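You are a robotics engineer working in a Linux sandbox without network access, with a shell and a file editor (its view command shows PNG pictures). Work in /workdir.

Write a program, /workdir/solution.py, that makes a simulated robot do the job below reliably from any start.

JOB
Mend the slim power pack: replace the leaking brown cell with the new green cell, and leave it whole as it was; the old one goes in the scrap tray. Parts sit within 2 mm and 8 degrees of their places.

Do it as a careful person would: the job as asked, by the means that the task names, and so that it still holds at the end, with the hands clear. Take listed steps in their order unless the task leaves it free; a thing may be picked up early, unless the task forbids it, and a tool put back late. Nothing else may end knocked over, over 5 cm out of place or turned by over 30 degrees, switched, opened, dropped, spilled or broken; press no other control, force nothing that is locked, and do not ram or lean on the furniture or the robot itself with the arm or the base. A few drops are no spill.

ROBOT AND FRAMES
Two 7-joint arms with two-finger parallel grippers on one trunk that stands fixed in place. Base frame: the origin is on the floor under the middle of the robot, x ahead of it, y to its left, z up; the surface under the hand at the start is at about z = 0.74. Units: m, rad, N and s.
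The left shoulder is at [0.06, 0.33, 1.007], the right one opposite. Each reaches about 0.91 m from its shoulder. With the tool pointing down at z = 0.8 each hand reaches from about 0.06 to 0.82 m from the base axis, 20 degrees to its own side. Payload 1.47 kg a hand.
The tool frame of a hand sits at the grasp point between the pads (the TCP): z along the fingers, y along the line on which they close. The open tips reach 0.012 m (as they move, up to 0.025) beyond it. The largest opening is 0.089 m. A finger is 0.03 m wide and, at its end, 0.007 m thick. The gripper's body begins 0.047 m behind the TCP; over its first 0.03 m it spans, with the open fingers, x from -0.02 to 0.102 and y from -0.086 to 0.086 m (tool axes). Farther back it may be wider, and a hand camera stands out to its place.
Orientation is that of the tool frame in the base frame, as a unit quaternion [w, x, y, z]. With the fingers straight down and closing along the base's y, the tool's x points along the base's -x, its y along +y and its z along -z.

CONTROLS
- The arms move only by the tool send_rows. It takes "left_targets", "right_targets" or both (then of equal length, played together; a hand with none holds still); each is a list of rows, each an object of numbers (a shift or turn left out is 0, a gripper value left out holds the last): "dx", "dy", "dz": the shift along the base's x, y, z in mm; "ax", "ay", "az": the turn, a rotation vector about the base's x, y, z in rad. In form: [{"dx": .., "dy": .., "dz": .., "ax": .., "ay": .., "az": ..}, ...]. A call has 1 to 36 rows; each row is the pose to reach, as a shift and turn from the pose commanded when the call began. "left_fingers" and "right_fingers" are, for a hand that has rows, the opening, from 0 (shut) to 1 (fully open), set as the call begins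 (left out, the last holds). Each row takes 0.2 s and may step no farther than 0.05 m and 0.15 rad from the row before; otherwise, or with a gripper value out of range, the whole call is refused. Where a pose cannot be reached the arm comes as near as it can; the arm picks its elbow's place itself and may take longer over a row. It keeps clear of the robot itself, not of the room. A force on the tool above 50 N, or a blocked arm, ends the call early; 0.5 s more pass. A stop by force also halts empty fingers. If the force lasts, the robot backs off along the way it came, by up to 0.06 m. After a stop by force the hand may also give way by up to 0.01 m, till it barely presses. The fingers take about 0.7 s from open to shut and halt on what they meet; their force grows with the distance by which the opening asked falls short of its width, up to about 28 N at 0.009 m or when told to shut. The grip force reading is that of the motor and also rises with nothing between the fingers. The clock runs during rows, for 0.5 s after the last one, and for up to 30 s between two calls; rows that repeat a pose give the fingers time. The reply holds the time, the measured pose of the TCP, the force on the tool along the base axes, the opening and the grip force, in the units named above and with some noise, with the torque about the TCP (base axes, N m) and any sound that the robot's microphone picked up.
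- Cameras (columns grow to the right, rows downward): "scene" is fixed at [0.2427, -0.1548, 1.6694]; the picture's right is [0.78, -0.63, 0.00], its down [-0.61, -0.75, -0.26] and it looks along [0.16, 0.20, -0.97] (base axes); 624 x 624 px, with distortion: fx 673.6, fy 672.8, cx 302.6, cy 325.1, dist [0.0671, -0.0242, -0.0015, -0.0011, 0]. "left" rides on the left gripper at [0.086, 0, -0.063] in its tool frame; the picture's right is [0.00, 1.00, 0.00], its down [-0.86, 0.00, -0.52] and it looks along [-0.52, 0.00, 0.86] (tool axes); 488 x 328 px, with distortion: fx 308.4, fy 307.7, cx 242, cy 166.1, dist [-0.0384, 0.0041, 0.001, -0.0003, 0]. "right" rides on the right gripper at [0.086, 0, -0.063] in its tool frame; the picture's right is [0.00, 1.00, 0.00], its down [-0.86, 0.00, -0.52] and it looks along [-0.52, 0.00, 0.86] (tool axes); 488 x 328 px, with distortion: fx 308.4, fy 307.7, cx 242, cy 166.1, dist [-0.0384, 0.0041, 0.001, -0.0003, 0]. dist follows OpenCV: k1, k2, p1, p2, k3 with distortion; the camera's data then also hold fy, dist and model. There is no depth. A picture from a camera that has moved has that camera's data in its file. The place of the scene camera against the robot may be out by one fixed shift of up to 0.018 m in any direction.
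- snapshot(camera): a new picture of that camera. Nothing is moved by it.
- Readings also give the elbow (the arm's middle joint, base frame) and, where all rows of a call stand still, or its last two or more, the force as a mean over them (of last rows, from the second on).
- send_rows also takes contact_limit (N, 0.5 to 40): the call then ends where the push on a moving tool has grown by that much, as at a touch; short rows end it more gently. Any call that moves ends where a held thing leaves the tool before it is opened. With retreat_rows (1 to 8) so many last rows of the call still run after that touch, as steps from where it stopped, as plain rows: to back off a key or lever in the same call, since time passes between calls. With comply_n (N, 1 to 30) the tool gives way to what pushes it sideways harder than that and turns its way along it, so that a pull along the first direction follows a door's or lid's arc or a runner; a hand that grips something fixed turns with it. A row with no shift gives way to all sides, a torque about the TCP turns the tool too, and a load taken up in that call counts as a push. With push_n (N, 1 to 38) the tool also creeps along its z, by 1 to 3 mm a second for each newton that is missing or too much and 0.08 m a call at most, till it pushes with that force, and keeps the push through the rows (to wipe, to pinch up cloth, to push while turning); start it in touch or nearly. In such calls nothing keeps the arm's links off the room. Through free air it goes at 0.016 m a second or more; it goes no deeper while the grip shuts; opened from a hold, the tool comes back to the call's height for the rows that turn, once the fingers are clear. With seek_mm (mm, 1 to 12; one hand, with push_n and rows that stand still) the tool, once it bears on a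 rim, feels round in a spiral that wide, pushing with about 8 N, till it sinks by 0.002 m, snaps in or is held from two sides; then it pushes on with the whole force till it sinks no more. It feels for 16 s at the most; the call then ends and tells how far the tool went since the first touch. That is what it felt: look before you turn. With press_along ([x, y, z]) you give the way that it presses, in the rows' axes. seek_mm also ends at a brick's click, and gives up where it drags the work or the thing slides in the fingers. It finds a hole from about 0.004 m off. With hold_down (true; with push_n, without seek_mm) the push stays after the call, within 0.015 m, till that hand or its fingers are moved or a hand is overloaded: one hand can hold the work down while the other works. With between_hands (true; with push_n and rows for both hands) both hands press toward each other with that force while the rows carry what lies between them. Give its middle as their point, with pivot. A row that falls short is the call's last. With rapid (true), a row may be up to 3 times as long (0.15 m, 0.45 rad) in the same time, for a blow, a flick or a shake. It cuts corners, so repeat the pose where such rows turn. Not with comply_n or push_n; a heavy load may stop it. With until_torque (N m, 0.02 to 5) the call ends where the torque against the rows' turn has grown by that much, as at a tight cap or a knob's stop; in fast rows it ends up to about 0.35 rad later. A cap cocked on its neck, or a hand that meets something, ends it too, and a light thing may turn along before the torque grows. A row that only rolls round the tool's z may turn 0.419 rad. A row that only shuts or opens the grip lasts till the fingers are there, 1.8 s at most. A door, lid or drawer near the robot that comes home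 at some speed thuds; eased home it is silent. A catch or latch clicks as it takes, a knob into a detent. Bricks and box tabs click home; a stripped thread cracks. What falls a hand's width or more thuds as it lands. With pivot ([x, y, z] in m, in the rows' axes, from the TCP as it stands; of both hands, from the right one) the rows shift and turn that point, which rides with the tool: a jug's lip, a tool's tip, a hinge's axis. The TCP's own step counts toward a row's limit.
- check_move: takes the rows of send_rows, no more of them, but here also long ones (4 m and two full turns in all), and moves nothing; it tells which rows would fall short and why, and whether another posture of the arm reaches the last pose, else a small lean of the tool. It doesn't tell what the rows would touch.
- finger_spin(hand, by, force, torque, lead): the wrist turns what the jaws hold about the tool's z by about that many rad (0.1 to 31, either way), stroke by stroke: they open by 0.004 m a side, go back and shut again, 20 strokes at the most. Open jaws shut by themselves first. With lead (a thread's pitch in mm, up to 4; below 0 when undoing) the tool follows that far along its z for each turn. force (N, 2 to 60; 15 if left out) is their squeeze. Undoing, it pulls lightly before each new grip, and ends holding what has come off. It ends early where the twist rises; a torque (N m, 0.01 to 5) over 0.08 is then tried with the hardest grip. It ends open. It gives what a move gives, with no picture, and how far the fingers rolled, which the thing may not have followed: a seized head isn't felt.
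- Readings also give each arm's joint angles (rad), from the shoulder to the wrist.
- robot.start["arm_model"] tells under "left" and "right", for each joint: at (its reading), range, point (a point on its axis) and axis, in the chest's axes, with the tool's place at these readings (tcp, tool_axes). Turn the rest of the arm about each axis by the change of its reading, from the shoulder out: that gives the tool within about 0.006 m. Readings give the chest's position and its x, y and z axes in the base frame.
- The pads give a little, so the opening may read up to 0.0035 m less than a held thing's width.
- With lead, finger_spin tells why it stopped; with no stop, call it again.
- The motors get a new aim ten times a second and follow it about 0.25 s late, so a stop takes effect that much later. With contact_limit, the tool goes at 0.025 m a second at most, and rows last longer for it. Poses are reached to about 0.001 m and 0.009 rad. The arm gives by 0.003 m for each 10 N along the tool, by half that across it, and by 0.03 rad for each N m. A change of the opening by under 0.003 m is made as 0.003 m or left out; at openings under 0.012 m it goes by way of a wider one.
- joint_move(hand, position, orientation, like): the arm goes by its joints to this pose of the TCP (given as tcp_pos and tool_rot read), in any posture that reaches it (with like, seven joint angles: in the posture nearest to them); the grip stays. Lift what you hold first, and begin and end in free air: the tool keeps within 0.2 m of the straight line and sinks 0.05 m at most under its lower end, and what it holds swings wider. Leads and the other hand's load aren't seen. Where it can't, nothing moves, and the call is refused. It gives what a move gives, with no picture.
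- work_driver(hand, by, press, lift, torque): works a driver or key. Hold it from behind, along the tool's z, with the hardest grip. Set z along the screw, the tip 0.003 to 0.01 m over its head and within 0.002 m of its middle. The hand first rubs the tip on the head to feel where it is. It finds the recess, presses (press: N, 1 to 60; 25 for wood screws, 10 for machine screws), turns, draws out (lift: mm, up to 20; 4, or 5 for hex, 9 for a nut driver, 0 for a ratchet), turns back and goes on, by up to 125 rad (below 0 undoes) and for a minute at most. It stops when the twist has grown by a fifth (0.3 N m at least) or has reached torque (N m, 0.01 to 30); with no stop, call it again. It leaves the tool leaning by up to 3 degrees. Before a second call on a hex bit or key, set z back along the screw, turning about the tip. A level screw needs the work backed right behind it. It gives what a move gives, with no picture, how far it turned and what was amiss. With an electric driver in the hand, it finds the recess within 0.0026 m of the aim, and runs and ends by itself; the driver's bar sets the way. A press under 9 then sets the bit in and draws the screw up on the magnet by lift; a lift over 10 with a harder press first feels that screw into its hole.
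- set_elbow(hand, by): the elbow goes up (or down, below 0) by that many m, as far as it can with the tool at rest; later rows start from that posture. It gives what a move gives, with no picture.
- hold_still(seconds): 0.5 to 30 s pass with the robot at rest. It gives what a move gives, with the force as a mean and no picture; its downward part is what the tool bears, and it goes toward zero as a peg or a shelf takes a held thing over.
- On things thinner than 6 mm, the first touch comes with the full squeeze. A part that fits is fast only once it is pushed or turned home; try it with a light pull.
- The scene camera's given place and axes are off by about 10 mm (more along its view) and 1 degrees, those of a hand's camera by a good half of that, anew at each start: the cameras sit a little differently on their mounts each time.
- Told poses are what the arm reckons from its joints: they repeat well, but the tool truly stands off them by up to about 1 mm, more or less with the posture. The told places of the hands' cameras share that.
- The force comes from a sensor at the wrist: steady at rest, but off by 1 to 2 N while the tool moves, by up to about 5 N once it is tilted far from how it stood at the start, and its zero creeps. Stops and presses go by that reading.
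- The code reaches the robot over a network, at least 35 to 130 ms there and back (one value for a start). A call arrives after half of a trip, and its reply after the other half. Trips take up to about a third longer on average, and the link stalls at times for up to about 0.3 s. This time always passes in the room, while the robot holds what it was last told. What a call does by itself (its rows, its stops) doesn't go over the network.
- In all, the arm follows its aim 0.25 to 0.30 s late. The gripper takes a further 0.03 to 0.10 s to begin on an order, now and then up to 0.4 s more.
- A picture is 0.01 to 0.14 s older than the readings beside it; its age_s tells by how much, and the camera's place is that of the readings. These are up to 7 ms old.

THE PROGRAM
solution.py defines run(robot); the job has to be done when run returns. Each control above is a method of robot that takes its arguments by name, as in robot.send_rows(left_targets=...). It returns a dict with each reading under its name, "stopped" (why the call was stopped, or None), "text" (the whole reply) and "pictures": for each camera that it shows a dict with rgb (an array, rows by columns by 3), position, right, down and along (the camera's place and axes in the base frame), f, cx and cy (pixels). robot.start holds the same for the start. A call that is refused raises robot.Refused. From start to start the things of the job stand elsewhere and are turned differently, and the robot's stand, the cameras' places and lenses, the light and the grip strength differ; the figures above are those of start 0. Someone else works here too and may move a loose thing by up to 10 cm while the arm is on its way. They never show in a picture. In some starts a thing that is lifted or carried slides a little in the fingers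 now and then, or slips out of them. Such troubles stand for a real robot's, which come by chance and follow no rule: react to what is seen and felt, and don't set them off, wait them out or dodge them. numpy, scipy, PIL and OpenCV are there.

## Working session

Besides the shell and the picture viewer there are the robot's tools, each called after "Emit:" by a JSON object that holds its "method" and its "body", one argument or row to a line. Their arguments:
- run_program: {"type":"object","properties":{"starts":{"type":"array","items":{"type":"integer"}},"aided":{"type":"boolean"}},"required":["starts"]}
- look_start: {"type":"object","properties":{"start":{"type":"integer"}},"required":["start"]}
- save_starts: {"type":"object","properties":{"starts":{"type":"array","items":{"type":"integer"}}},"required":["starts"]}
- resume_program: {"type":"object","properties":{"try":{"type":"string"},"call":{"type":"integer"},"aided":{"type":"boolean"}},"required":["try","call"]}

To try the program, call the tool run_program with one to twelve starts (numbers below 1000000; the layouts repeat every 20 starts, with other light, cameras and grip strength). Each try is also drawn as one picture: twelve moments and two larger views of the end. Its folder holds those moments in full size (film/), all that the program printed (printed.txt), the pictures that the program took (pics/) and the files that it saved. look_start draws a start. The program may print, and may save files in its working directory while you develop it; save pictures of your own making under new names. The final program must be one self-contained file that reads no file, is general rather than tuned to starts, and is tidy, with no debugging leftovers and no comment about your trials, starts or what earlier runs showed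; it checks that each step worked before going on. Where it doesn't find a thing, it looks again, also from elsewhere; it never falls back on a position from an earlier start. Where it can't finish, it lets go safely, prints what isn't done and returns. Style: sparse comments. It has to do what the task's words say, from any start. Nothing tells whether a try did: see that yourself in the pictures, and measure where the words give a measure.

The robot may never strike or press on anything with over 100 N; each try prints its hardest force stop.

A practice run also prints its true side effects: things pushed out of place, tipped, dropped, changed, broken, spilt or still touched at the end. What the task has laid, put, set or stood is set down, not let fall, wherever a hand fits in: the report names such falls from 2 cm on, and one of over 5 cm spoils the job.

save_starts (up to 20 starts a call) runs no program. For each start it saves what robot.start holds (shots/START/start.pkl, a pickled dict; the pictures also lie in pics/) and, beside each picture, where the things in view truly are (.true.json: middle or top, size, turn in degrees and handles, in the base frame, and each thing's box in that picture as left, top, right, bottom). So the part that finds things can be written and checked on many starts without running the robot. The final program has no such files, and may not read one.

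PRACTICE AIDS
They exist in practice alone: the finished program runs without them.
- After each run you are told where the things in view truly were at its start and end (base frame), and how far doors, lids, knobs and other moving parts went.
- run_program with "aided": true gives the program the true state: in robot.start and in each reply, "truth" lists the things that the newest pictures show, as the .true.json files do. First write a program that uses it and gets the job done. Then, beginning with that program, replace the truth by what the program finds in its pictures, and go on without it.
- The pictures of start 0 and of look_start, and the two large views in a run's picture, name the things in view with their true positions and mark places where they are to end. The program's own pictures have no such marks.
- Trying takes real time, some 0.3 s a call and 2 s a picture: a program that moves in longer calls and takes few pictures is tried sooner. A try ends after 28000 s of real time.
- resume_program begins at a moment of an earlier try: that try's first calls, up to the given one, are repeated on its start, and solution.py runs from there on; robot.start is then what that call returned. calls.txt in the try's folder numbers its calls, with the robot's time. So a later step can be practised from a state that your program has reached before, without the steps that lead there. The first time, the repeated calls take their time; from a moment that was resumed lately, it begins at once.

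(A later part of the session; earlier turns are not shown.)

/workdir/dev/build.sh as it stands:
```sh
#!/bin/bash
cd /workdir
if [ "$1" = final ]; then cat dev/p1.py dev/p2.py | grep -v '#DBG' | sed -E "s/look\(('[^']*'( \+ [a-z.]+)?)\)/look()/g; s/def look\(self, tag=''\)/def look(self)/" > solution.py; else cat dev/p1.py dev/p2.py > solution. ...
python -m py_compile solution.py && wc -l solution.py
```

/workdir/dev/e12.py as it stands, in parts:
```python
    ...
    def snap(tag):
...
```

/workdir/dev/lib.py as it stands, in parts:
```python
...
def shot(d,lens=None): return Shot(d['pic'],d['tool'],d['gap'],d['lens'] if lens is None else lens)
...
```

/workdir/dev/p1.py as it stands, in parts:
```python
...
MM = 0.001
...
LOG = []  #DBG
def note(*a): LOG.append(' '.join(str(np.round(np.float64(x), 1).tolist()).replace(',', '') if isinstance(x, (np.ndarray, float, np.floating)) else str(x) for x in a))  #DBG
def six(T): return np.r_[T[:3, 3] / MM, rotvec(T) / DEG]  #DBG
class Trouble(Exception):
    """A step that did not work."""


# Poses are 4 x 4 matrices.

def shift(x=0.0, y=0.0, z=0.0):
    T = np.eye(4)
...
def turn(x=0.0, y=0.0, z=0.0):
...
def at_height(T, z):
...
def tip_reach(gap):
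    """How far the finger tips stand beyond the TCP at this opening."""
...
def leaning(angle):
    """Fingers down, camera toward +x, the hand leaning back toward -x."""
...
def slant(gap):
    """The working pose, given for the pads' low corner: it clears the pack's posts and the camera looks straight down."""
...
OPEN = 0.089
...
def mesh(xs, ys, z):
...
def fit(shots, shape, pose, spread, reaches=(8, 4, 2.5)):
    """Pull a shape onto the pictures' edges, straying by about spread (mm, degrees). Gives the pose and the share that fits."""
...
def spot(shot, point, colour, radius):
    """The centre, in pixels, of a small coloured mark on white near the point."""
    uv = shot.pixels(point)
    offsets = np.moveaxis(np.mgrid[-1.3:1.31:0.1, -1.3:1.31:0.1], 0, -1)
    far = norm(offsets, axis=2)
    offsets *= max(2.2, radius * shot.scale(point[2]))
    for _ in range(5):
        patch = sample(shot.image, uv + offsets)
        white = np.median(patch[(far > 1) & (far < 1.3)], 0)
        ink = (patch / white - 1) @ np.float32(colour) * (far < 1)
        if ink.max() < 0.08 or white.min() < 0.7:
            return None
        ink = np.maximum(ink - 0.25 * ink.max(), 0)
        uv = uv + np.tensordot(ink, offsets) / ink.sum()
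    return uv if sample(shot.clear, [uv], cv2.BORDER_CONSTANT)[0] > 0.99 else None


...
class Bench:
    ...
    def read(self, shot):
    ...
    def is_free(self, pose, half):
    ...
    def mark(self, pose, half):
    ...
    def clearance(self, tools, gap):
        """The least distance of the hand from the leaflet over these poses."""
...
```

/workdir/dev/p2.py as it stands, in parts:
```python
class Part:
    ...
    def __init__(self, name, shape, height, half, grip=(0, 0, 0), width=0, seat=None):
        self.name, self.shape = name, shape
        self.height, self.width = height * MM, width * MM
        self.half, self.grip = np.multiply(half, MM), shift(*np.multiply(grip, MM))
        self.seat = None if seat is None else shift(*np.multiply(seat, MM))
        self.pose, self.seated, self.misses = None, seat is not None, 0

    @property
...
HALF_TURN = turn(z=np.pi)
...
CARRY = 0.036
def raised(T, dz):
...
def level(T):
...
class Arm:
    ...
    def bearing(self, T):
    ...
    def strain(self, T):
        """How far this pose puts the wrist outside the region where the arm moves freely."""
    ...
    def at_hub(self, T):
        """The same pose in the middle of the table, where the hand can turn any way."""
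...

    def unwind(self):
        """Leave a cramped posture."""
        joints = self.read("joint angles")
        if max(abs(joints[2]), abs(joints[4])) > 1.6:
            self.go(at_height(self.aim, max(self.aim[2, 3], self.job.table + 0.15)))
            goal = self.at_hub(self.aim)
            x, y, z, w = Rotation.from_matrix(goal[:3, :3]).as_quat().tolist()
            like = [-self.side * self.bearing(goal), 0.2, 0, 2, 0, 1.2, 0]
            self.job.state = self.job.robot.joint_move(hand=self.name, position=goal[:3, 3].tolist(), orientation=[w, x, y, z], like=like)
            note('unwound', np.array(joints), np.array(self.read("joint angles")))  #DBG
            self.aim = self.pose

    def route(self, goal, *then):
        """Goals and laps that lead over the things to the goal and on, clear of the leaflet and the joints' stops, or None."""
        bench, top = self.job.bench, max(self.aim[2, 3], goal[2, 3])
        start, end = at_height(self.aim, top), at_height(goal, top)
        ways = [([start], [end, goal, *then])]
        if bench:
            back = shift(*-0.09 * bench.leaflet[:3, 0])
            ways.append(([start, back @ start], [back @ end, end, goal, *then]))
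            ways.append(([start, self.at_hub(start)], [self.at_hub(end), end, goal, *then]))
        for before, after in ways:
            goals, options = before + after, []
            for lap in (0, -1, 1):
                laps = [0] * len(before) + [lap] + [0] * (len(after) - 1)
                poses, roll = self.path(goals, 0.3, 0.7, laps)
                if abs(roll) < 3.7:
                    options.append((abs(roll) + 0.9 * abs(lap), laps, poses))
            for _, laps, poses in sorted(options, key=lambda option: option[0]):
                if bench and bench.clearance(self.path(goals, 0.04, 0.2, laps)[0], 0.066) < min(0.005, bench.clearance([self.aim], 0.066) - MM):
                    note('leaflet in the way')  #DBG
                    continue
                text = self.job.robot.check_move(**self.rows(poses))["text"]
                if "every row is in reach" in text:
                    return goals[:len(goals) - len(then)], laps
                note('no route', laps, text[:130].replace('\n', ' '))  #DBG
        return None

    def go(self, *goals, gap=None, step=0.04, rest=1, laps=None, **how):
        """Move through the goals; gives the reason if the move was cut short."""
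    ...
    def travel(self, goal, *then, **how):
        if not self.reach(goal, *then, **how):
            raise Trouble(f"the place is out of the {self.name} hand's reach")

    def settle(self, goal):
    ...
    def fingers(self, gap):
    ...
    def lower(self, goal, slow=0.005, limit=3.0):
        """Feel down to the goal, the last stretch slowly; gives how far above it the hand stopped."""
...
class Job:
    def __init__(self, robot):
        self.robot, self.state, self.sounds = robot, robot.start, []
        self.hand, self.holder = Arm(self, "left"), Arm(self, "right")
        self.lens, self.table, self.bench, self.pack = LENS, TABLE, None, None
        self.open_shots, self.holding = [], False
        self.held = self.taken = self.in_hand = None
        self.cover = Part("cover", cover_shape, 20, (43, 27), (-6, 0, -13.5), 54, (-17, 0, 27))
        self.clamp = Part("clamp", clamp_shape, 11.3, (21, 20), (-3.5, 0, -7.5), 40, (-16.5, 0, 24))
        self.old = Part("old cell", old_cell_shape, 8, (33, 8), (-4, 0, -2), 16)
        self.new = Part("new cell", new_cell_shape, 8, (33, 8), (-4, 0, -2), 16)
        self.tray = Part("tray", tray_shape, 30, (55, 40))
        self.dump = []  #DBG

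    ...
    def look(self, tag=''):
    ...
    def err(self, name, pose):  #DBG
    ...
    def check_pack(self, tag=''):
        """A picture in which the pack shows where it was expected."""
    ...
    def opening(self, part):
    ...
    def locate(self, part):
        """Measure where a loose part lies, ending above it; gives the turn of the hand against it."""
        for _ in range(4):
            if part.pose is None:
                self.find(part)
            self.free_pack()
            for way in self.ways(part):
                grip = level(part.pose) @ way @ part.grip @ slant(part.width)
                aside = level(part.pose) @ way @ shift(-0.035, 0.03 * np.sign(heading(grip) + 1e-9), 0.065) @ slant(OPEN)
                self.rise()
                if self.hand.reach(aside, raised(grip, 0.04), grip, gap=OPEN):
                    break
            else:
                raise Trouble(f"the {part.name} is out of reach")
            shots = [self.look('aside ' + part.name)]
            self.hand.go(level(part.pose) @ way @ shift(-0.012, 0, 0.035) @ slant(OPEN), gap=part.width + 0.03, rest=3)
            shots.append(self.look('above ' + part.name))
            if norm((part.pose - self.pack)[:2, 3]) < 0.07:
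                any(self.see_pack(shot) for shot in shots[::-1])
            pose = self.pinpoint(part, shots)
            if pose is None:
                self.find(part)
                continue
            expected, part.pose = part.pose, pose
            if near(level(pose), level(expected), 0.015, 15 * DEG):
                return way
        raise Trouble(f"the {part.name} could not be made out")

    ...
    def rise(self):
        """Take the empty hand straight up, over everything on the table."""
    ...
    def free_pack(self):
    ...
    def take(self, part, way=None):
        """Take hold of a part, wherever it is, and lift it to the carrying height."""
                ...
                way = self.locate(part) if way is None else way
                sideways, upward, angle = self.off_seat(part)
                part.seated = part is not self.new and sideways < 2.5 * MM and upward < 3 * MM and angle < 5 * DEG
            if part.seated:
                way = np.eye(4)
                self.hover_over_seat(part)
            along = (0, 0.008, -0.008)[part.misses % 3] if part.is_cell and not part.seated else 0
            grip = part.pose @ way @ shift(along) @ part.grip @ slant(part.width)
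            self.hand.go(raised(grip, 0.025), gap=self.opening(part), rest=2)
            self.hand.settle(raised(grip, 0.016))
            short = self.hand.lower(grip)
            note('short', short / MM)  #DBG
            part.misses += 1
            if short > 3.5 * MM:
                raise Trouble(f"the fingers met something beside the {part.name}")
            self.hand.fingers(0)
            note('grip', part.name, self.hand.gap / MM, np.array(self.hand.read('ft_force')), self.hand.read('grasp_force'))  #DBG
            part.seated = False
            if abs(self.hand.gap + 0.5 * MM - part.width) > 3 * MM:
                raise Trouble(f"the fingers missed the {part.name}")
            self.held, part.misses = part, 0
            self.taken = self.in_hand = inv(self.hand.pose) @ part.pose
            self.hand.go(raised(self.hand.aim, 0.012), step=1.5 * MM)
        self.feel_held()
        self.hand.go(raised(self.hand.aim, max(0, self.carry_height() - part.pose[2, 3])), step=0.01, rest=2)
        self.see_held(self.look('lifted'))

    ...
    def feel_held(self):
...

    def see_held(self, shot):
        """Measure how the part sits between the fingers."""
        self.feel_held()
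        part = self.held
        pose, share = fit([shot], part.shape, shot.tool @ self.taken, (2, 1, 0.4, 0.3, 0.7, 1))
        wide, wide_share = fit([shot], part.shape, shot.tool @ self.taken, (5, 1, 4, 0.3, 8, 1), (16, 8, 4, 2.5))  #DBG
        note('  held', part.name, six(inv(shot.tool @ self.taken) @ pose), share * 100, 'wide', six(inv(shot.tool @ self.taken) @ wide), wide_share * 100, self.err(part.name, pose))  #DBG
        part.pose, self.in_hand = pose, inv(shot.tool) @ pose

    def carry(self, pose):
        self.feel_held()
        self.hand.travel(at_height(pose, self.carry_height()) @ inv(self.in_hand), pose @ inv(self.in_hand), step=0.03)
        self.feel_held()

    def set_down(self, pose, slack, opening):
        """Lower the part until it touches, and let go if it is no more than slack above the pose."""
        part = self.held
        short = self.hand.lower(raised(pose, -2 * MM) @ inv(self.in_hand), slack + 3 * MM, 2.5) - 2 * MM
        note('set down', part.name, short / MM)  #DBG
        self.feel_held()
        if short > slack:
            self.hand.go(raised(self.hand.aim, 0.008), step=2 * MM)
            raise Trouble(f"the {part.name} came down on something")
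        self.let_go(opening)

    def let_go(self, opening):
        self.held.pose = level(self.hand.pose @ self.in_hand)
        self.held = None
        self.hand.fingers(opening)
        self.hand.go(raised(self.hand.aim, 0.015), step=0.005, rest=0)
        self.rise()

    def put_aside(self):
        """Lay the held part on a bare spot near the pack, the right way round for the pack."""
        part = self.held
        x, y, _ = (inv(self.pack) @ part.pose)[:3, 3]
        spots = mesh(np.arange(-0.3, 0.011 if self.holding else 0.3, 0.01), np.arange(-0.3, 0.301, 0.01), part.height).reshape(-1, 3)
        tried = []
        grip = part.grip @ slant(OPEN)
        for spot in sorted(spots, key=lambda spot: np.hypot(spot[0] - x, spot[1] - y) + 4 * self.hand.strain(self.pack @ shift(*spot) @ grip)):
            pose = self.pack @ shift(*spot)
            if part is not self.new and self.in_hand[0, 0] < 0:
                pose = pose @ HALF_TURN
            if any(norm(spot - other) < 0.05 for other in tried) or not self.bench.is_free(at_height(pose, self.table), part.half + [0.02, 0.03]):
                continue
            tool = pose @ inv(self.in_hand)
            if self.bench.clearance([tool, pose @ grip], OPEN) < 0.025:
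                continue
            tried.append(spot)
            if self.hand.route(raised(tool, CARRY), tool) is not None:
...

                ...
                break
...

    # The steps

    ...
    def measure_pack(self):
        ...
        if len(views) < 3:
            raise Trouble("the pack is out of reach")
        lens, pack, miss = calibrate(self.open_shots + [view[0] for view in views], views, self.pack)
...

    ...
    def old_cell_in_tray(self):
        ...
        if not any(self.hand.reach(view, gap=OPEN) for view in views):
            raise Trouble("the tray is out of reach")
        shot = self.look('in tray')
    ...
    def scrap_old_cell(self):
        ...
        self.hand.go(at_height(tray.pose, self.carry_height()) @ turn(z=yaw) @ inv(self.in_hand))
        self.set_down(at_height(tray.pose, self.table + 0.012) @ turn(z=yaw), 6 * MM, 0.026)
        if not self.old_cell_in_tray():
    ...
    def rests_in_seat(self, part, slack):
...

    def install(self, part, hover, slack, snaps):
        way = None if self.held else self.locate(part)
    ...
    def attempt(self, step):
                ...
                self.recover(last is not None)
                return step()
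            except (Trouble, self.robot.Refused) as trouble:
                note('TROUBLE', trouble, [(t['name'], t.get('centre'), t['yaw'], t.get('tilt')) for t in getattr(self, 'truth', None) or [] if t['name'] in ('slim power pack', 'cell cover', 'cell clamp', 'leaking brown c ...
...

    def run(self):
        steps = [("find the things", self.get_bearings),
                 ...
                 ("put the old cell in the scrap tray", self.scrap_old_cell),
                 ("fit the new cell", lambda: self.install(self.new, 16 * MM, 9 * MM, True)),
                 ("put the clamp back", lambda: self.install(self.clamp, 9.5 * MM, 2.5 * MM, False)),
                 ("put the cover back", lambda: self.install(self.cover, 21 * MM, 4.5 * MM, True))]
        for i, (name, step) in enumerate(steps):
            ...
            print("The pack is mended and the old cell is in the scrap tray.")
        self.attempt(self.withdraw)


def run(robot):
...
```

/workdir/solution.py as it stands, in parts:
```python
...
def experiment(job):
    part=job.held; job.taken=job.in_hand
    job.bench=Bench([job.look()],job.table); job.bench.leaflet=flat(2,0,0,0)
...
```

Emit:
{"method": "resume_program", "body": {
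  "try": "020_start11",
  "call": 133,
  "aided": true
}}

```text
start 11: the program ran to its end; ended at 180 s after 3 calls; force stops 0; side effects: w bank cell b is still touched; picture: runs/023_start11/film.png
truly, at the start (base frame, m): slim power pack middle [0.393, -0.096, 0.753], turned -82.0 degrees; green cell middle [0.332, 0.031, 0.748], turned -84.0 degrees; cell cover middle [0.391, -0.079, 0.757], turned -82.0 degrees; w scrap top [0.529, 0.182, 0.744], turned -74.0 degrees; scrap tray middle [0.529, 0.182, 0.755], turned -74.0 degrees; cell rest middle [0.425, 0.3, 0.75], turned -90.0 degrees; leaflet middle [0.703, 0.145, 0.873], turned -91.0 degrees; ink refill middle [0.405, -0.45, 0.797], turned -90.0 degrees; refill board middle [0.405, -0.48, 0.757], turned -90.0 degrees; refill spring middle [0.405, -0.51, 0.754], turned -90.0 degrees
truly, at the end (base frame, m): slim power pack middle [0.393, -0.096, 0.753], turned -82.0 degrees; cell clamp middle [0.407, 0.027, 0.746], turned -82.0 degrees; green cell middle [0.404, -0.078, 0.752], turned -82.0 degrees; green cell middle [0.379, -0.081, 0.769], turned -82.0 degrees; cell cover middle [0.489, -0.063, 0.75], turned -82.0 degrees; leaking brown cell middle [0.526, 0.181, 0.752], turned -75.0 degrees; w scrap top [0.529, 0.182, 0.744], turned -74.0 degrees; ink refill middle [0.405, -0.45, 0.797], turned -90.0 degrees; scrap tray middle [0.529, 0.182, 0.755], turned -74.0 degrees; refill board middle [0.405, -0.48, 0.757], turned -90.0 degrees; leaflet middle [0.703, 0.145, 0.873], turned -91.0 degrees
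Traceback (most recent call last):
  File "solution.py", line 1198, in run
    try: experiment(job)
         ~~~~~~~~~~^^^^^
  File "solution.py", line 1209, in experiment
    goal=job.pack@part.seat@flat(x*MM,y*MM,0,a*DEG)
         ~~~~~~~~^~~~~~~~~~
ValueError: matmul: Input operand 1 does not have enough dimensions (has 0, gufunc core with signature (n?,k),(k,m?)->(n?,m?) requires 1)
```

```bash
cd /workdir && sed -i "s/    part=job.held; job.taken=job.in_hand/    part=job.held; job.taken=job.in_hand; part.seat=shift(-16.5*MM,-12.55*MM,12*MM)/" solution.py
```

```text
(no output)
```

Emit:
{"method": "resume_program", "body": {
  "try": "020_start11",
  "call": 133,
  "aided": true
}}

```text
start 11: the program ran to its end; ended at 307 s after 89 calls; force stops 0; side effects: w bank cell b is still touched; picture: runs/024_start11/film.png
truly, at the start (base frame, m): slim power pack middle [0.393, -0.096, 0.753], turned -82.0 degrees; green cell middle [0.332, 0.031, 0.748], turned -84.0 degrees; cell cover middle [0.391, -0.079, 0.757], turned -82.0 degrees; w scrap top [0.529, 0.182, 0.744], turned -74.0 degrees; scrap tray middle [0.529, 0.182, 0.755], turned -74.0 degrees; cell rest middle [0.425, 0.3, 0.75], turned -90.0 degrees; leaflet middle [0.703, 0.145, 0.873], turned -91.0 degrees; ink refill middle [0.405, -0.45, 0.797], turned -90.0 degrees; refill board middle [0.405, -0.48, 0.757], turned -90.0 degrees; refill spring middle [0.405, -0.51, 0.754], turned -90.0 degrees
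truly, at the end (base frame, m): slim power pack middle [0.393, -0.094, 0.753], turned -83.0 degrees; cell clamp middle [0.407, 0.027, 0.746], turned -82.0 degrees; green cell middle [0.403, -0.076, 0.752], turned -83.0 degrees; green cell middle [0.379, -0.079, 0.77], turned -82.0 degrees; cell cover middle [0.489, -0.063, 0.75], turned -82.0 degrees; leaking brown cell middle [0.526, 0.181, 0.752], turned -75.0 degrees; w scrap top [0.529, 0.182, 0.744], turned -74.0 degrees; ink refill middle [0.405, -0.45, 0.797], turned -90.0 degrees; scrap tray middle [0.529, 0.182, 0.755], turned -74.0 degrees; refill board middle [0.405, -0.48, 0.757], turned -90.0 degrees; leaflet middle [0.703, 0.145, 0.873], turned -91.0 degrees
(0, 0, 0) [-0.2, -0.6, 0.0, 6.5] [0.5, 0.1, -2.2]
(0, -3, 0) [0.2, -2.7, 0.0, 7.7] [0.6, 0.1, -1.7]
(0, -2, 0) [0.2, -1.9, 0.0, 7.3] [0.7, 0.1, -2.1]
(0, -1, 0) [0.1, -1.0, 0.1, 8.4] [-0.1, 0.1, -2.2]
(0, 1, 0) [-0.1, 1.1, -0.0, 7.8] [0.2, -0.3, -2.0]
(0, 2, 0) [-0.3, 2.0, -0.0, 7.1] [0.0, 0.0, -1.9]
(0, 3, 0) [-0.5, 3.0, 0.1, 7.3] [0.0, 0.2, -1.8]
(-4, 0, 0) [-3.7, -0.1, 0.0, 13.2] [0.2, 0.4, -1.1]
(-3, 0, 0) [-3.2, 0.8, -0.1, 13.1] [0.6, -0.3, -1.5]
(-2, 0, 0) [-2.2, 0.1, -0.2, 9.0] [0.5, -0.1, -1.9]
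(-1, 0, 0) [-1.7, 0.1, 0.1, 11.4] [0.4, -0.2, -1.8]
(1, 0, 0) [1.5, -0.4, 0.1, 7.9] [0.5, 0.4, -1.7]
(2, 0, 0) [1.8, 0.2, -0.2, 7.5] [0.3, -0.1, -1.9]
(3, 0, 0) [3.0, -0.0, -0.3, 6.7] [0.3, -0.2, -2.1]
(4, 0, 0) [4.4, 0.1, -0.3, 13.8] [0.6, 0.0, -1.8]
(0, 0, -2) [0.0, 0.1, -1.7, 7.2] [0.3, -0.4, -1.8]
(0, 0, -1) [0.1, 0.5, -1.2, 8.1] [0.2, -0.4, -2.0]
(0, 0, 1) [0.1, -0.1, 1.2, 7.3] [0.5, -0.3, -1.7]
(0, 0, 2) [-0.0, -0.5, 2.0, 7.6] [0.5, -0.2, -2.2]
(0, 0, 0) [-0.2, 0.6, -0.2, 7.7] [0.4, -0.3, -1.6]
```

```bash
cd /workdir && python - <<'EOF'
p1=open('dev/p1.py').read(); p2=open('dev/p2.py').read()
def rep(s,a,b,n=1):
    assert s.count(a)>=1,a
    assert n==0 or s.count(a)==n,(a,s.count(a))
    return s.replace(a,b)
def between(s,a,b,new):
    i=s.index(a); j=s.index(b,i); return s[:i]+new+s[j:]
p1=rep(p1,'''    """A step that did not work."""
''','''    """A step that did not work."""


class OutOfReach(Trouble):
    """A place that the arm cannot get to from its present posture."""
''')
p2=between(p2,"    def unwind(self):","    def route(",'''    def unwind(self):
        """Go to the middle of the table by the joints, into a posture with the elbow up."""
        self.go(at_height(self.aim, self.job.table + 0.13))
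        goal = self.at_hub(self.aim)
        x, y, z, w = Rotation.from_matrix(goal[:3, :3]).as_quat().tolist()
        like = [-self.side * self.bearing(goal), 0.2, 0, 2, 0, 1.2, 0]
        joints = self.read("joint angles")  #DBG
        self.job.state = self.job.robot.joint_move(hand=self.name, position=goal[:3, 3].tolist(), orientation=[w, x, y, z], like=like)
        note('unwound', np.array(joints), np.array(self.read("joint angles")))  #DBG
        self.aim = self.pose

''')
p2=rep(p2,'''raise Trouble(f"the place is out of the {self.name} hand's reach")''','''raise OutOfReach(f"the place is out of the {self.name} hand's reach")''')
p2=rep(p2,'''raise Trouble(f"the {part.name} is out of reach")''','''raise OutOfReach(f"the {part.name} is out of reach")''')
p2=rep(p2,'''raise Trouble("the pack is out of reach")''','''raise OutOfReach("the pack is out of reach")''')
p2=rep(p2,'''raise Trouble("the tray is out of reach")''','''raise OutOfReach("the tray is out of reach")''')
p2=rep(p2,'''old_cell_shape, 8, (33, 8), (-4, 0, -2), 16)''','''old_cell_shape, 8, (33, 8), (-4, 0, -4.5), 16)''')
p2=rep(p2,'''new_cell_shape, 8, (33, 8), (-4, 0, -2), 16)''','''new_cell_shape, 8, (33, 8), (-4, 0, -4.5), 16)''')
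p2=rep(p2,'''            short = self.hand.lower(grip)
''','''            short = self.hand.lower(grip, 7 * MM)
''')
p2=rep(p2,"            if short > 3.5 * MM:\n","            if short > (6 if part.is_cell else 3.5) * MM:\n")
p2=rep(p2,"raised(grip, 0.025), gap=self.opening(part)","raised(grip, 0.028), gap=self.opening(part)")
p2=rep(p2,"self.hand.settle(raised(grip, 0.016))","self.hand.settle(raised(grip, 0.018))")
p2=between(p2,"    def see_held(self, shot):","    def carry(",'''    def see_held(self, shot):
        """Measure how the part sits between the fingers; it may have slid down."""
        self.feel_held()
        part, pose = self.held, shot.tool @ self.taken
        if part.is_cell:
            fits = [fit([shot], part.shape, pose, (4, 1, 0.4, 0.3, 0.7, 1))]
        else:
            fits = [fit([shot], part.shape, raised(pose, -i * 4 * MM), (2, 0.7, 2.5, 0.3, 1.2, 1), (6, 3, 2.5)) for i in range(3)]
        pose, share = fits[np.argmax([share - 0.03 * i for i, (_, share) in enumerate(fits)])]
        note('  held', part.name, six(inv(shot.tool @ self.taken) @ pose), share * 100, self.err(part.name, pose))  #DBG
        part.pose, self.in_hand = pose, inv(shot.tool) @ pose

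''')
p2=between(p2,"    def set_down(self,","    def let_go(",'''    def set_down(self, pose, slack, opening):
        """Lower the part until it touches, and let go if it is no more than slack above the pose."""
        part = self.held
        self.hand.lower(raised(pose, -3 * MM) @ inv(self.in_hand), min(slack + 3 * MM, 12 * MM), 2.5)
        self.feel_held()
        note('set down', part.name, (part.pose - pose)[2, 3] / MM)  #DBG
        if (part.pose - pose)[2, 3] > slack:
            self.see_held(self.look('high'))
        if (part.pose - pose)[2, 3] > slack:
            self.hand.go(raised(self.hand.aim, 0.008), step=2 * MM)
            raise Trouble(f"the {part.name} came down on something")
        self.let_go(opening)

''')
p2=between(p2,"    def put_aside(self):","    # The steps",'''    def bare_spots(self, part):
        """Places near the held part where it has room and can be taken up again, best first."""
        x, y, _ = (inv(self.pack) @ part.pose)[:3, 3]
        spots = mesh(np.arange(-0.3, 0.011 if self.holding else 0.3, 0.01), np.arange(-0.3, 0.301, 0.01), part.height).reshape(-1, 3)
        grip, given = part.grip @ slant(OPEN), []
        spots = sorted(spots, key=lambda spot: np.hypot(spot[0] - x, spot[1] - y) + 4 * self.hand.strain(self.pack @ shift(*spot) @ grip))
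        for margin in ([0.02, 0.03], [0.01, 0.02])[:1 if self.holding else 2]:
            for spot in spots:
                pose = self.pack @ shift(*spot)
                if any(norm(spot - other) < 0.05 for other in given) or not self.bench.is_free(at_height(pose, self.table), part.half + margin):
                    continue
                if part is not self.new and self.in_hand[0, 0] < 0:
                    pose = pose @ HALF_TURN
                if self.bench.clearance([pose @ inv(self.in_hand), pose @ grip], OPEN) > 0.025:
                    given.append(spot)
                    yield pose

    def put_aside(self):
        """Lay the held part on the bare table, the right way round for the pack."""
        part = self.held
        for pose in self.bare_spots(part):
            tool = pose @ inv(self.in_hand)
            back = [raised(tool, CARRY), self.hand.aim] if self.holding else []
            if self.hand.route(raised(tool, CARRY), tool, *back) is not None:
                note('spot', (inv(self.pack) @ pose)[:3, 3] / MM)  #DBG
                self.carry(pose)
                self.bench.mark(pose, part.half + 0.005)
                self.see_held(self.look('aside'))
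                return self.set_down(pose, 6 * MM, part.width + 0.01)
        raise (Trouble if self.holding else OutOfReach)(f"there is no room to set the {part.name} down")

    def insert(self, rim, slack, ahead):
        """Bring the held part over its seat, by pictures that show both, and lower it past the rim; each try aims a little aside."""
        part = self.held
        if part is self.clamp and self.in_hand[0, 0] < 0:
            self.taken, self.in_hand = self.taken @ HALF_TURN, self.in_hand @ HALF_TURN
        x, y = ((0, 0), (0, 0), (-1, 0), (1, 0), (0, -1), (0, 1))[part.tries % 6]
        seat, hover = part.seat @ shift(ahead + x * MM, y * MM), rim + 5 * MM
        self.carry(self.pack @ seat)
        self.see_held(self.check_pack('line up ' + part.name))
        self.hand.go(raised(self.pack @ seat, hover) @ inv(self.in_hand), step=0.005, rest=2, contact_limit=4)
        self.see_held(self.check_pack('line up ' + part.name))
        self.hand.settle(raised(self.pack @ seat, hover) @ inv(self.in_hand))
        part.tries += 1
        self.set_down(self.pack @ seat, slack, part.width + (3.6 * MM if part.is_cell else 0.01))

    def press(self, part, slack):
        """Press a part home with shut fingers, and listen for its snap."""
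        tool = self.pack @ part.seat @ shift(z=part.height if part.is_cell else 0) @ leaning(0) @ shift(z=-tip_reach(0))
        self.hand.travel(raised(tool, 0.035), tool, gap=0)
        self.hand.settle(raised(tool, slack + 4 * MM))
        self.sounds.clear()
        found = self.hand.go(raised(tool, -5 * MM), step=1.2 * MM, contact_limit=4)
        note('touch', (self.hand.pose - tool)[2, 3] / MM)  #DBG
        for force in ((19, 30) if part.is_cell else (26, 34)) if found else ():
            self.hand.go(raised(tool, -0.024), step=1.2 * MM, rest=0, contact_limit=force)
            note('pressed', six(inv(tool) @ self.hand.pose), self.sounds)  #DBG
            if any("snap" in sound or "click" in sound for sound in self.sounds):
                part.snapped = True
                break
        self.hand.go(raised(self.hand.aim, 0.04), step=0.01)

''')
p2=rep(p2,"        self.pose, self.seated, self.misses = None, seat is not None, 0\n","        self.pose, self.seated, self.snapped = None, seat is not None, False\n        self.misses = self.tries = 0\n")
p2=between(p2,"    def install(self,","    def run(self):",'''    def install(self, part, rim, slack, ahead):
        way = None if self.held else self.locate(part)
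        if not part.snapped and (self.held or not self.rests_in_seat(part, slack)):
            self.take(part, way)
            if part is not self.clamp and self.in_hand[0, 0] < 0:
                self.put_aside()
                self.take(part)
            self.insert(rim, slack, ahead)
            self.locate(part)
            if not self.rests_in_seat(part, slack):
                raise Trouble(f"the {part.name} did not go into its place")
        if part is not self.clamp:
            if not part.snapped:
                self.press(part, slack)
                part.pose = self.pack @ part.seat
                self.locate(part)
            if not (part.snapped and self.rests_in_seat(part, 2.5 * MM)):
                raise Trouble(f"the {part.name} did not snap in")

    def recover(self, trouble):
        """Bring both hands to where a step can begin again."""
        if self.held and self.hand.gap < self.held.width - 5 * MM:
            self.held.pose = at_height(level(self.hand.pose @ self.in_hand), self.table + self.held.height)
            self.held = None
        if self.held is None:
            if self.hand.read("grasp_force") > 8 and self.hand.gap > 3 * MM:
                self.hand.fingers(self.hand.gap + 0.005)
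            self.rise()
        self.free_pack()
        if isinstance(trouble, OutOfReach):
            self.hand.unwind()

    def attempt(self, step):
        """Run a step until it works; gives the last trouble if it never does."""
        last = None
        for _ in range(12):
            try:
                if last:
                    self.recover(last)
                return step()
            except (Trouble, self.robot.Refused) as trouble:
                note('TROUBLE', trouble, [(t['name'][-5:], t.get('centre'), t['yaw'], t.get('tilt')) for t in getattr(self, 'truth', None) or [] if t['name'] in ('slim power pack', 'cell cover', 'cell clamp', 'leaking brown cell', 'green cell')]); print(LOG[-1].split('[')[0][8:50], self.state['t']) if _ < 4 else 0  #DBG
                last = trouble
        return last

    def let_go_here(self):
        if self.held:
            self.hand.lower(at_height(self.hand.aim, self.table), 0.02)
            self.let_go(self.held.width + 0.01)

    def withdraw(self):
        self.free_pack()
        self.hand.go(at_height(self.hand.aim, max(self.hand.aim[2, 3], self.table + 0.16)))

''')
p2=rep(p2,"self.install(self.new, 16 * MM, 9 * MM, True)","self.install(self.new, 13.5 * MM, 11 * MM, 0.8 * MM)")
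p2=rep(p2,"self.install(self.clamp, 9.5 * MM, 2.5 * MM, False)","self.install(self.clamp, 7.5 * MM, 2.8 * MM, 0)")
p2=rep(p2,"self.install(self.cover, 21 * MM, 4.5 * MM, True)","self.install(self.cover, 17 * MM, 6 * MM, -0.8 * MM)")
p2=rep(p2,"        self.attempt(self.withdraw)\n","""        for step in (lambda: self.held and self.put_aside(), self.let_go_here, self.withdraw):
            self.attempt(step)
""")
p2=rep(p2,"                return step()\n","                step()\n                return None\n")
p2=rep(p2,"            part.seated = False\n            if abs(self.hand.gap","            part.seated = False\n            if abs(self.hand.gap")
p2=rep(p2,"self.set_down(at_height(tray.pose, self.table + 0.012) @ turn(z=yaw), 6 * MM, 0.026)","self.set_down(at_height(tray.pose, self.table + 0.012) @ turn(z=yaw), 8 * MM, 0.026)")
open('dev/p1.py','w').write(p1); open('dev/p2.py','w').write(p2)
EOF
dev/build.sh
```

```text
1215 solution.py
```

Emit:
{"method": "run_program", "body": {
  "starts": [8,12,15,16,17,19,18,20],
  "aided": true
}}

```text
start 8: the program ran to its end; ended at 354 s after 283 calls; force stops 0; side effects: none; picture: runs/025_start8/film.png
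truly, at the start (base frame, m): slim power pack middle [0.328, 0.067, 0.753], turned -69.0 degrees; green cell middle [0.392, 0.204, 0.754], turned -88.0 degrees; cell cover middle [0.322, 0.083, 0.757], turned -69.0 degrees; w scrap top [0.425, -0.19, 0.744], turned -90.0 degrees; cell rest middle [0.379, 0.266, 0.75], turned -71.0 degrees; black charging insert middle [0.375, 0.505, 0.756], turned -107.0 degrees; brass thumb nut middle [0.485, 0.518, 0.755], turned 90.0 degrees; leaflet middle [0.627, 0.136, 0.873], turned -78.0 degrees; nut board middle [0.485, 0.545, 0.747], turned -90.0 degrees; brass thumb nut middle [0.485, 0.572, 0.755], turned 90.0 degrees; red mains insert middle [0.375, 0.59, 0.756], turned -102.0 degrees; scrap tray middle [0.425, -0.19, 0.755], turned -90.0 degrees
truly, at the end (base frame, m): slim power pack middle [0.329, 0.066, 0.753], turned -70.0 degrees; cell cover middle [0.323, 0.082, 0.757], turned -70.0 degrees; leaking brown cell middle [0.424, -0.19, 0.752], turned -90.0 degrees; w scrap top [0.425, -0.19, 0.744], turned -90.0 degrees; cell rest middle [0.379, 0.266, 0.75], turned -71.0 degrees; ink refill middle [0.405, -0.5, 0.797], turned -90.0 degrees; leaflet middle [0.627, 0.136, 0.873], turned -78.0 degrees; refill spring middle [0.405, -0.56, 0.754], turned -90.0 degrees; refill board middle [0.405, -0.53, 0.757], turned -90.0 degrees; scrap tray middle [0.425, -0.19, 0.755], turned -90.0 degrees; black charging insert middle [0.375, 0.505, 0.756], turned -107.0 degrees
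the cover came down on something  286.6
the cover came down on something  298.1
the cover came down on something  309.6
the cover came down on something  319.5
The pack is mended and the old cell is in the scrap tray.

start 12: the program ran to its end; ended at 535 s after 392 calls; force stops 0; side effects: none; picture: runs/025_start12/film.png
truly, at the start (base frame, m): slim power pack middle [0.349, 0.156, 0.753], turned -34.0 degrees; green cell middle [0.44, 0.025, 0.748], turned -109.0 degrees; cell cover middle [0.335, 0.166, 0.757], turned -34.0 degrees; w scrap top [0.452, -0.086, 0.744], turned 151.0 degrees; leaflet middle [0.727, -0.029, 0.873], turned -100.0 degrees; scrap tray middle [0.452, -0.086, 0.755], turned 151.0 degrees; cell rest middle [0.475, 0.15, 0.75], turned -90.0 degrees; red mains insert middle [0.425, 0.49, 0.756], turned -102.0 degrees; black charging insert middle [0.425, 0.405, 0.756], turned -107.0 degrees
truly, at the end (base frame, m): slim power pack middle [0.351, 0.164, 0.753], turned -30.0 degrees; cell clamp middle [0.57, 0.304, 0.746], turned -30.0 degrees; green cell middle [0.343, 0.182, 0.752], turned -30.0 degrees; green cell middle [0.331, 0.161, 0.752], turned -30.0 degrees; cell cover middle [0.452, 0.292, 0.75], turned -34.0 degrees; leaking brown cell middle [0.453, -0.084, 0.752], turned -29.0 degrees; w scrap top [0.452, -0.086, 0.744], turned 151.0 degrees; brass thumb nut middle [0.535, 0.418, 0.755], turned 90.0 degrees; nut board middle [0.535, 0.445, 0.747], turned -90.0 degrees; brass thumb nut middle [0.535, 0.472, 0.755], turned 90.0 degrees; black charging insert middle [0.425, 0.405, 0.756], turned -107.0 degrees; cell rest middle [0.475, 0.15, 0.75], turned -90.0 degrees; red mains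 insert middle [0.425, 0.49, 0.756], turned -102.0 degrees; refill board middle [0.455, -0.63, 0.757], turned -90.0 degrees; leaflet middle [0.727, -0.029, 0.873], turned -100.0 degrees; leaflet middle [0.744, 0.69, 0.873], turned -90.0 degrees
the place is out of the left hand's reach  128.3
the place is out of the left hand's reach  141.1
the fingers met something beside the old c 175.3
the fingers met something beside the old c 208.6
the fingers met something beside the old c 241.2
the fingers met something beside the old c 274.9
the place is out of the left hand's reach  501.5
it found no way there; nothing moved  503.5
the place is out of the left hand's reach  504.8
it found no way there; nothing moved  506.7
Stopped because it found no way there; nothing moved. Not done: put the clamp back; put the cover back.

start 15: the program ran to its end; ended at 316 s after 229 calls; force stops 0; side effects: none; picture: runs/025_start15/film.png
truly, at the start (base frame, m): slim power pack middle [0.549, 0.057, 0.753], turned -140.0 degrees; green cell middle [0.493, 0.342, 0.748], turned -23.0 degrees; cell cover middle [0.562, 0.068, 0.757], turned -140.0 degrees; w scrap top [0.525, -0.19, 0.744], turned -90.0 degrees; scrap tray middle [0.525, -0.19, 0.755], turned -90.0 degrees; cell rest middle [0.525, 0.25, 0.75], turned -90.0 degrees; leaflet middle [0.749, 0.053, 0.873], turned -87.0 degrees; black charging insert middle [0.475, 0.505, 0.756], turned -107.0 degrees
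truly, at the end (base frame, m): slim power pack middle [0.553, 0.054, 0.753], turned -141.0 degrees; cell cover middle [0.566, 0.065, 0.757], turned -141.0 degrees; leaking brown cell middle [0.522, -0.189, 0.752], turned -90.0 degrees; w scrap top [0.525, -0.19, 0.744], turned -90.0 degrees; leaflet middle [0.749, 0.053, 0.873], turned -87.0 degrees; cell rest middle [0.525, 0.25, 0.75], turned -90.0 degrees; scrap tray middle [0.525, -0.19, 0.755], turned -90.0 degrees; refill board middle [0.505, -0.53, 0.757], turned -90.0 degrees
The pack is mended and the old cell is in the scrap tray.

start 16: the program ran to its end; ended at 583 s after 429 calls; force stops 0; side effects: none; picture: runs/025_start16/film.png
truly, at the start (base frame, m): slim power pack middle [0.468, -0.108, 0.753], turned -117.0 degrees; green cell middle [0.459, 0.058, 0.748], turned -53.0 degrees; cell cover middle [0.476, -0.092, 0.757], turned -117.0 degrees; w scrap top [0.425, -0.29, 0.744], turned -90.0 degrees; cell rest middle [0.425, 0.15, 0.75], turned -90.0 degrees; scrap tray middle [0.425, -0.29, 0.755], turned -90.0 degrees; leaflet middle [0.653, -0.083, 0.873], turned -96.0 degrees
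truly, at the end (base frame, m): slim power pack middle [0.468, -0.109, 0.753], turned -118.0 degrees; cell clamp middle [0.476, -0.094, 0.758], turned -118.0 degrees; green cell middle [0.487, -0.1, 0.752], turned -118.0 degrees; green cell middle [0.465, -0.089, 0.752], turned -118.0 degrees; cell cover middle [0.42, 0.046, 0.75], turned -90.0 degrees; leaking brown cell middle [0.422, -0.29, 0.752], turned -90.0 degrees; w scrap top [0.425, -0.29, 0.744], turned -90.0 degrees; cell rest middle [0.425, 0.15, 0.75], turned -90.0 degrees; leaflet middle [0.653, -0.083, 0.873], turned -96.0 degrees; scrap tray middle [0.425, -0.29, 0.755], turned -90.0 degrees; black charging insert middle [0.375, 0.405, 0.756], turned -107.0 degrees; brass thumb nut middle [0.485, 0.418, 0.755], turned 90.0 degrees; nut board middle [0.485, 0.445, 0.747], turned -90.0 degrees
the cover slipped out of the fingers  311.2
the pack was not found  381.1
the pack was not found  431.6
the pack was not found  483.4
Stopped because there is no room to set the cover down. Not done: put the cover back.
there is no room to set the cover down  523.1
there is no room to set the cover down  529.0
there is no room to set the cover down  532.9
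there is no room to set the cover down  536.3

start 17: the program ran to its end; ended at 299 s after 227 calls; force stops 0; side effects: none; picture: runs/025_start17/film.png
truly, at the start (base frame, m): slim power pack middle [0.405, -0.042, 0.753], turned -44.0 degrees; green cell middle [0.559, 0.232, 0.748], turned -80.0 degrees; cell cover middle [0.392, -0.03, 0.757], turned -44.0 degrees; w scrap top [0.475, -0.24, 0.744], turned -90.0 degrees; scrap tray middle [0.475, -0.24, 0.755], turned -90.0 degrees; leaflet middle [0.64, -0.076, 0.873], turned -91.0 degrees; cell rest middle [0.475, 0.2, 0.75], turned -90.0 degrees; refill board middle [0.455, -0.58, 0.757], turned -90.0 degrees
truly, at the end (base frame, m): slim power pack middle [0.407, -0.043, 0.753], turned -45.0 degrees; cell cover middle [0.395, -0.031, 0.757], turned -45.0 degrees; leaking brown cell middle [0.472, -0.24, 0.752], turned -89.0 degrees; w scrap top [0.475, -0.24, 0.744], turned -90.0 degrees; leaflet middle [0.64, -0.076, 0.873], turned -91.0 degrees; scrap tray middle [0.475, -0.24, 0.755], turned -90.0 degrees; cell rest middle [0.475, 0.2, 0.75], turned -90.0 degrees
The pack is mended and the old cell is in the scrap tray.

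start 19: the program ran to its end; ended at 129 s after 137 calls; force stops 0; side effects: none; picture: runs/025_start19/film.png
truly, at the start (base frame, m): slim power pack middle [0.631, 0.079, 0.753], turned -66.0 degrees; green cell middle [0.399, 0.281, 0.748], turned 176.0 degrees; cell cover middle [0.624, 0.095, 0.757], turned -66.0 degrees; w scrap top [0.611, -0.082, 0.744], turned -160.0 degrees; scrap tray middle [0.611, -0.082, 0.755], turned -160.0 degrees; cell rest middle [0.409, 0.2, 0.75], turned -123.0 degrees; leaflet middle [0.82, -0.08, 0.873], turned -92.0 degrees; black charging insert middle [0.475, 0.455, 0.756], turned -107.0 degrees; brass thumb nut middle [0.585, 0.468, 0.755], turned 90.0 degrees; red mains insert middle [0.475, 0.54, 0.756], turned -102.0 degrees
truly, at the end (base frame, m): slim power pack middle [0.631, 0.079, 0.753], turned -66.0 degrees; green cell middle [0.399, 0.281, 0.748], turned 176.0 degrees; cell cover middle [0.624, 0.095, 0.757], turned -66.0 degrees; w scrap top [0.611, -0.082, 0.744], turned -160.0 degrees; scrap tray middle [0.611, -0.082, 0.755], turned -160.0 degrees; leaflet middle [0.82, -0.08, 0.873], turned -92.0 degrees; cell rest middle [0.409, 0.2, 0.75], turned -123.0 degrees; brass thumb nut middle [0.585, 0.468, 0.755], turned 90.0 degrees; black charging insert middle [0.475, 0.455, 0.756], turned -107.0 degrees; nut board middle [0.585, 0.495, 0.747], turned -90.0 degrees; brass thumb nut middle [0.585, 0.522, 0.755], turned 90.0 degrees
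the place is out of the right hand's reach 49.5
the place is out of the right hand's reach 57.0
the place is out of the right hand's reach 63.8
the place is out of the right hand's reach 71.0
Stopped because the place is out of the right hand's reach. Not done: take the cover off; take the clamp out; tell the cells apart; put the old cell in the scrap tray; fit the new cell; put the clamp back; put the cover back.

start 18: the program ran to its end; ended at 652 s after 461 calls; force stops 0; side effects: none; picture: runs/025_start18/film.png
truly, at the start (base frame, m): slim power pack middle [0.404, 0.108, 0.753], turned -68.0 degrees; green cell middle [0.246, 0.162, 0.748], turned -61.0 degrees; cell cover middle [0.397, 0.124, 0.757], turned -68.0 degrees; w scrap top [0.476, -0.036, 0.744], turned 89.0 degrees; leaflet middle [0.714, -0.053, 0.873], turned -90.0 degrees; scrap tray middle [0.476, -0.036, 0.755], turned 89.0 degrees; brass thumb nut middle [0.485, 0.518, 0.755], turned 90.0 degrees; brass thumb nut middle [0.485, 0.572, 0.755], turned 90.0 degrees; nut board middle [0.485, 0.545, 0.747], turned -90.0 degrees; cell rest middle [0.292, 0.161, 0.75], turned -85.0 degrees
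truly, at the end (base frame, m): slim power pack middle [0.444, 0.067, 0.753], turned -72.0 degrees; cell cover middle [0.437, 0.087, 0.76], turned -71.0 degrees; leaking brown cell middle [0.481, -0.052, 0.752], turned -89.0 degrees; w scrap top [0.485, -0.052, 0.744], turned 91.0 degrees; scrap tray middle [0.485, -0.052, 0.755], turned 91.0 degrees; cell rest middle [0.292, 0.161, 0.75], turned -85.0 degrees; ink refill middle [0.405, -0.5, 0.797], turned -90.0 degrees; leaflet middle [0.714, -0.053, 0.873], turned -90.0 degrees; refill spring middle [0.405, -0.56, 0.754], turned -90.0 degrees; refill board middle [0.405, -0.53, 0.757], turned -90.0 degrees; black charging insert middle [0.375, 0.505, 0.756], turned -107.0 degrees
the cover did not snap in  366.6
the cover did not snap in  391.2
the cover did not snap in  416.2
the cover did not snap in  442.6
Stopped because the cover did not snap in. Not done: put the cover back.

start 20: the program ran to its end; ended at 325 s after 243 calls; force stops 0; side effects: none; picture: runs/025_start20/film.png
truly, at the start (base frame, m): slim power pack middle [0.481, -0.161, 0.753], turned -98.0 degrees; green cell middle [0.392, 0.181, 0.748], turned 97.0 degrees; cell cover middle [0.483, -0.144, 0.757], turned -98.0 degrees; w scrap top [0.368, -0.013, 0.744], turned 3.0 degrees; scrap tray middle [0.368, -0.013, 0.755], turned 3.0 degrees; cell rest middle [0.475, 0.15, 0.75], turned -90.0 degrees; leaflet middle [0.725, 0.043, 0.873], turned -82.0 degrees
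truly, at the end (base frame, m): slim power pack middle [0.486, -0.164, 0.753], turned -99.0 degrees; cell cover middle [0.488, -0.147, 0.757], turned -99.0 degrees; leaking brown cell middle [0.368, -0.008, 0.752], turned -178.0 degrees; w scrap top [0.368, -0.013, 0.744], turned 3.0 degrees; scrap tray middle [0.368, -0.013, 0.755], turned 3.0 degrees; leaflet middle [0.725, 0.043, 0.873], turned -82.0 degrees; cell rest middle [0.475, 0.15, 0.75], turned -90.0 degrees
the cover came down on something  287.8
The pack is mended and the old cell is in the scrap tray.
```

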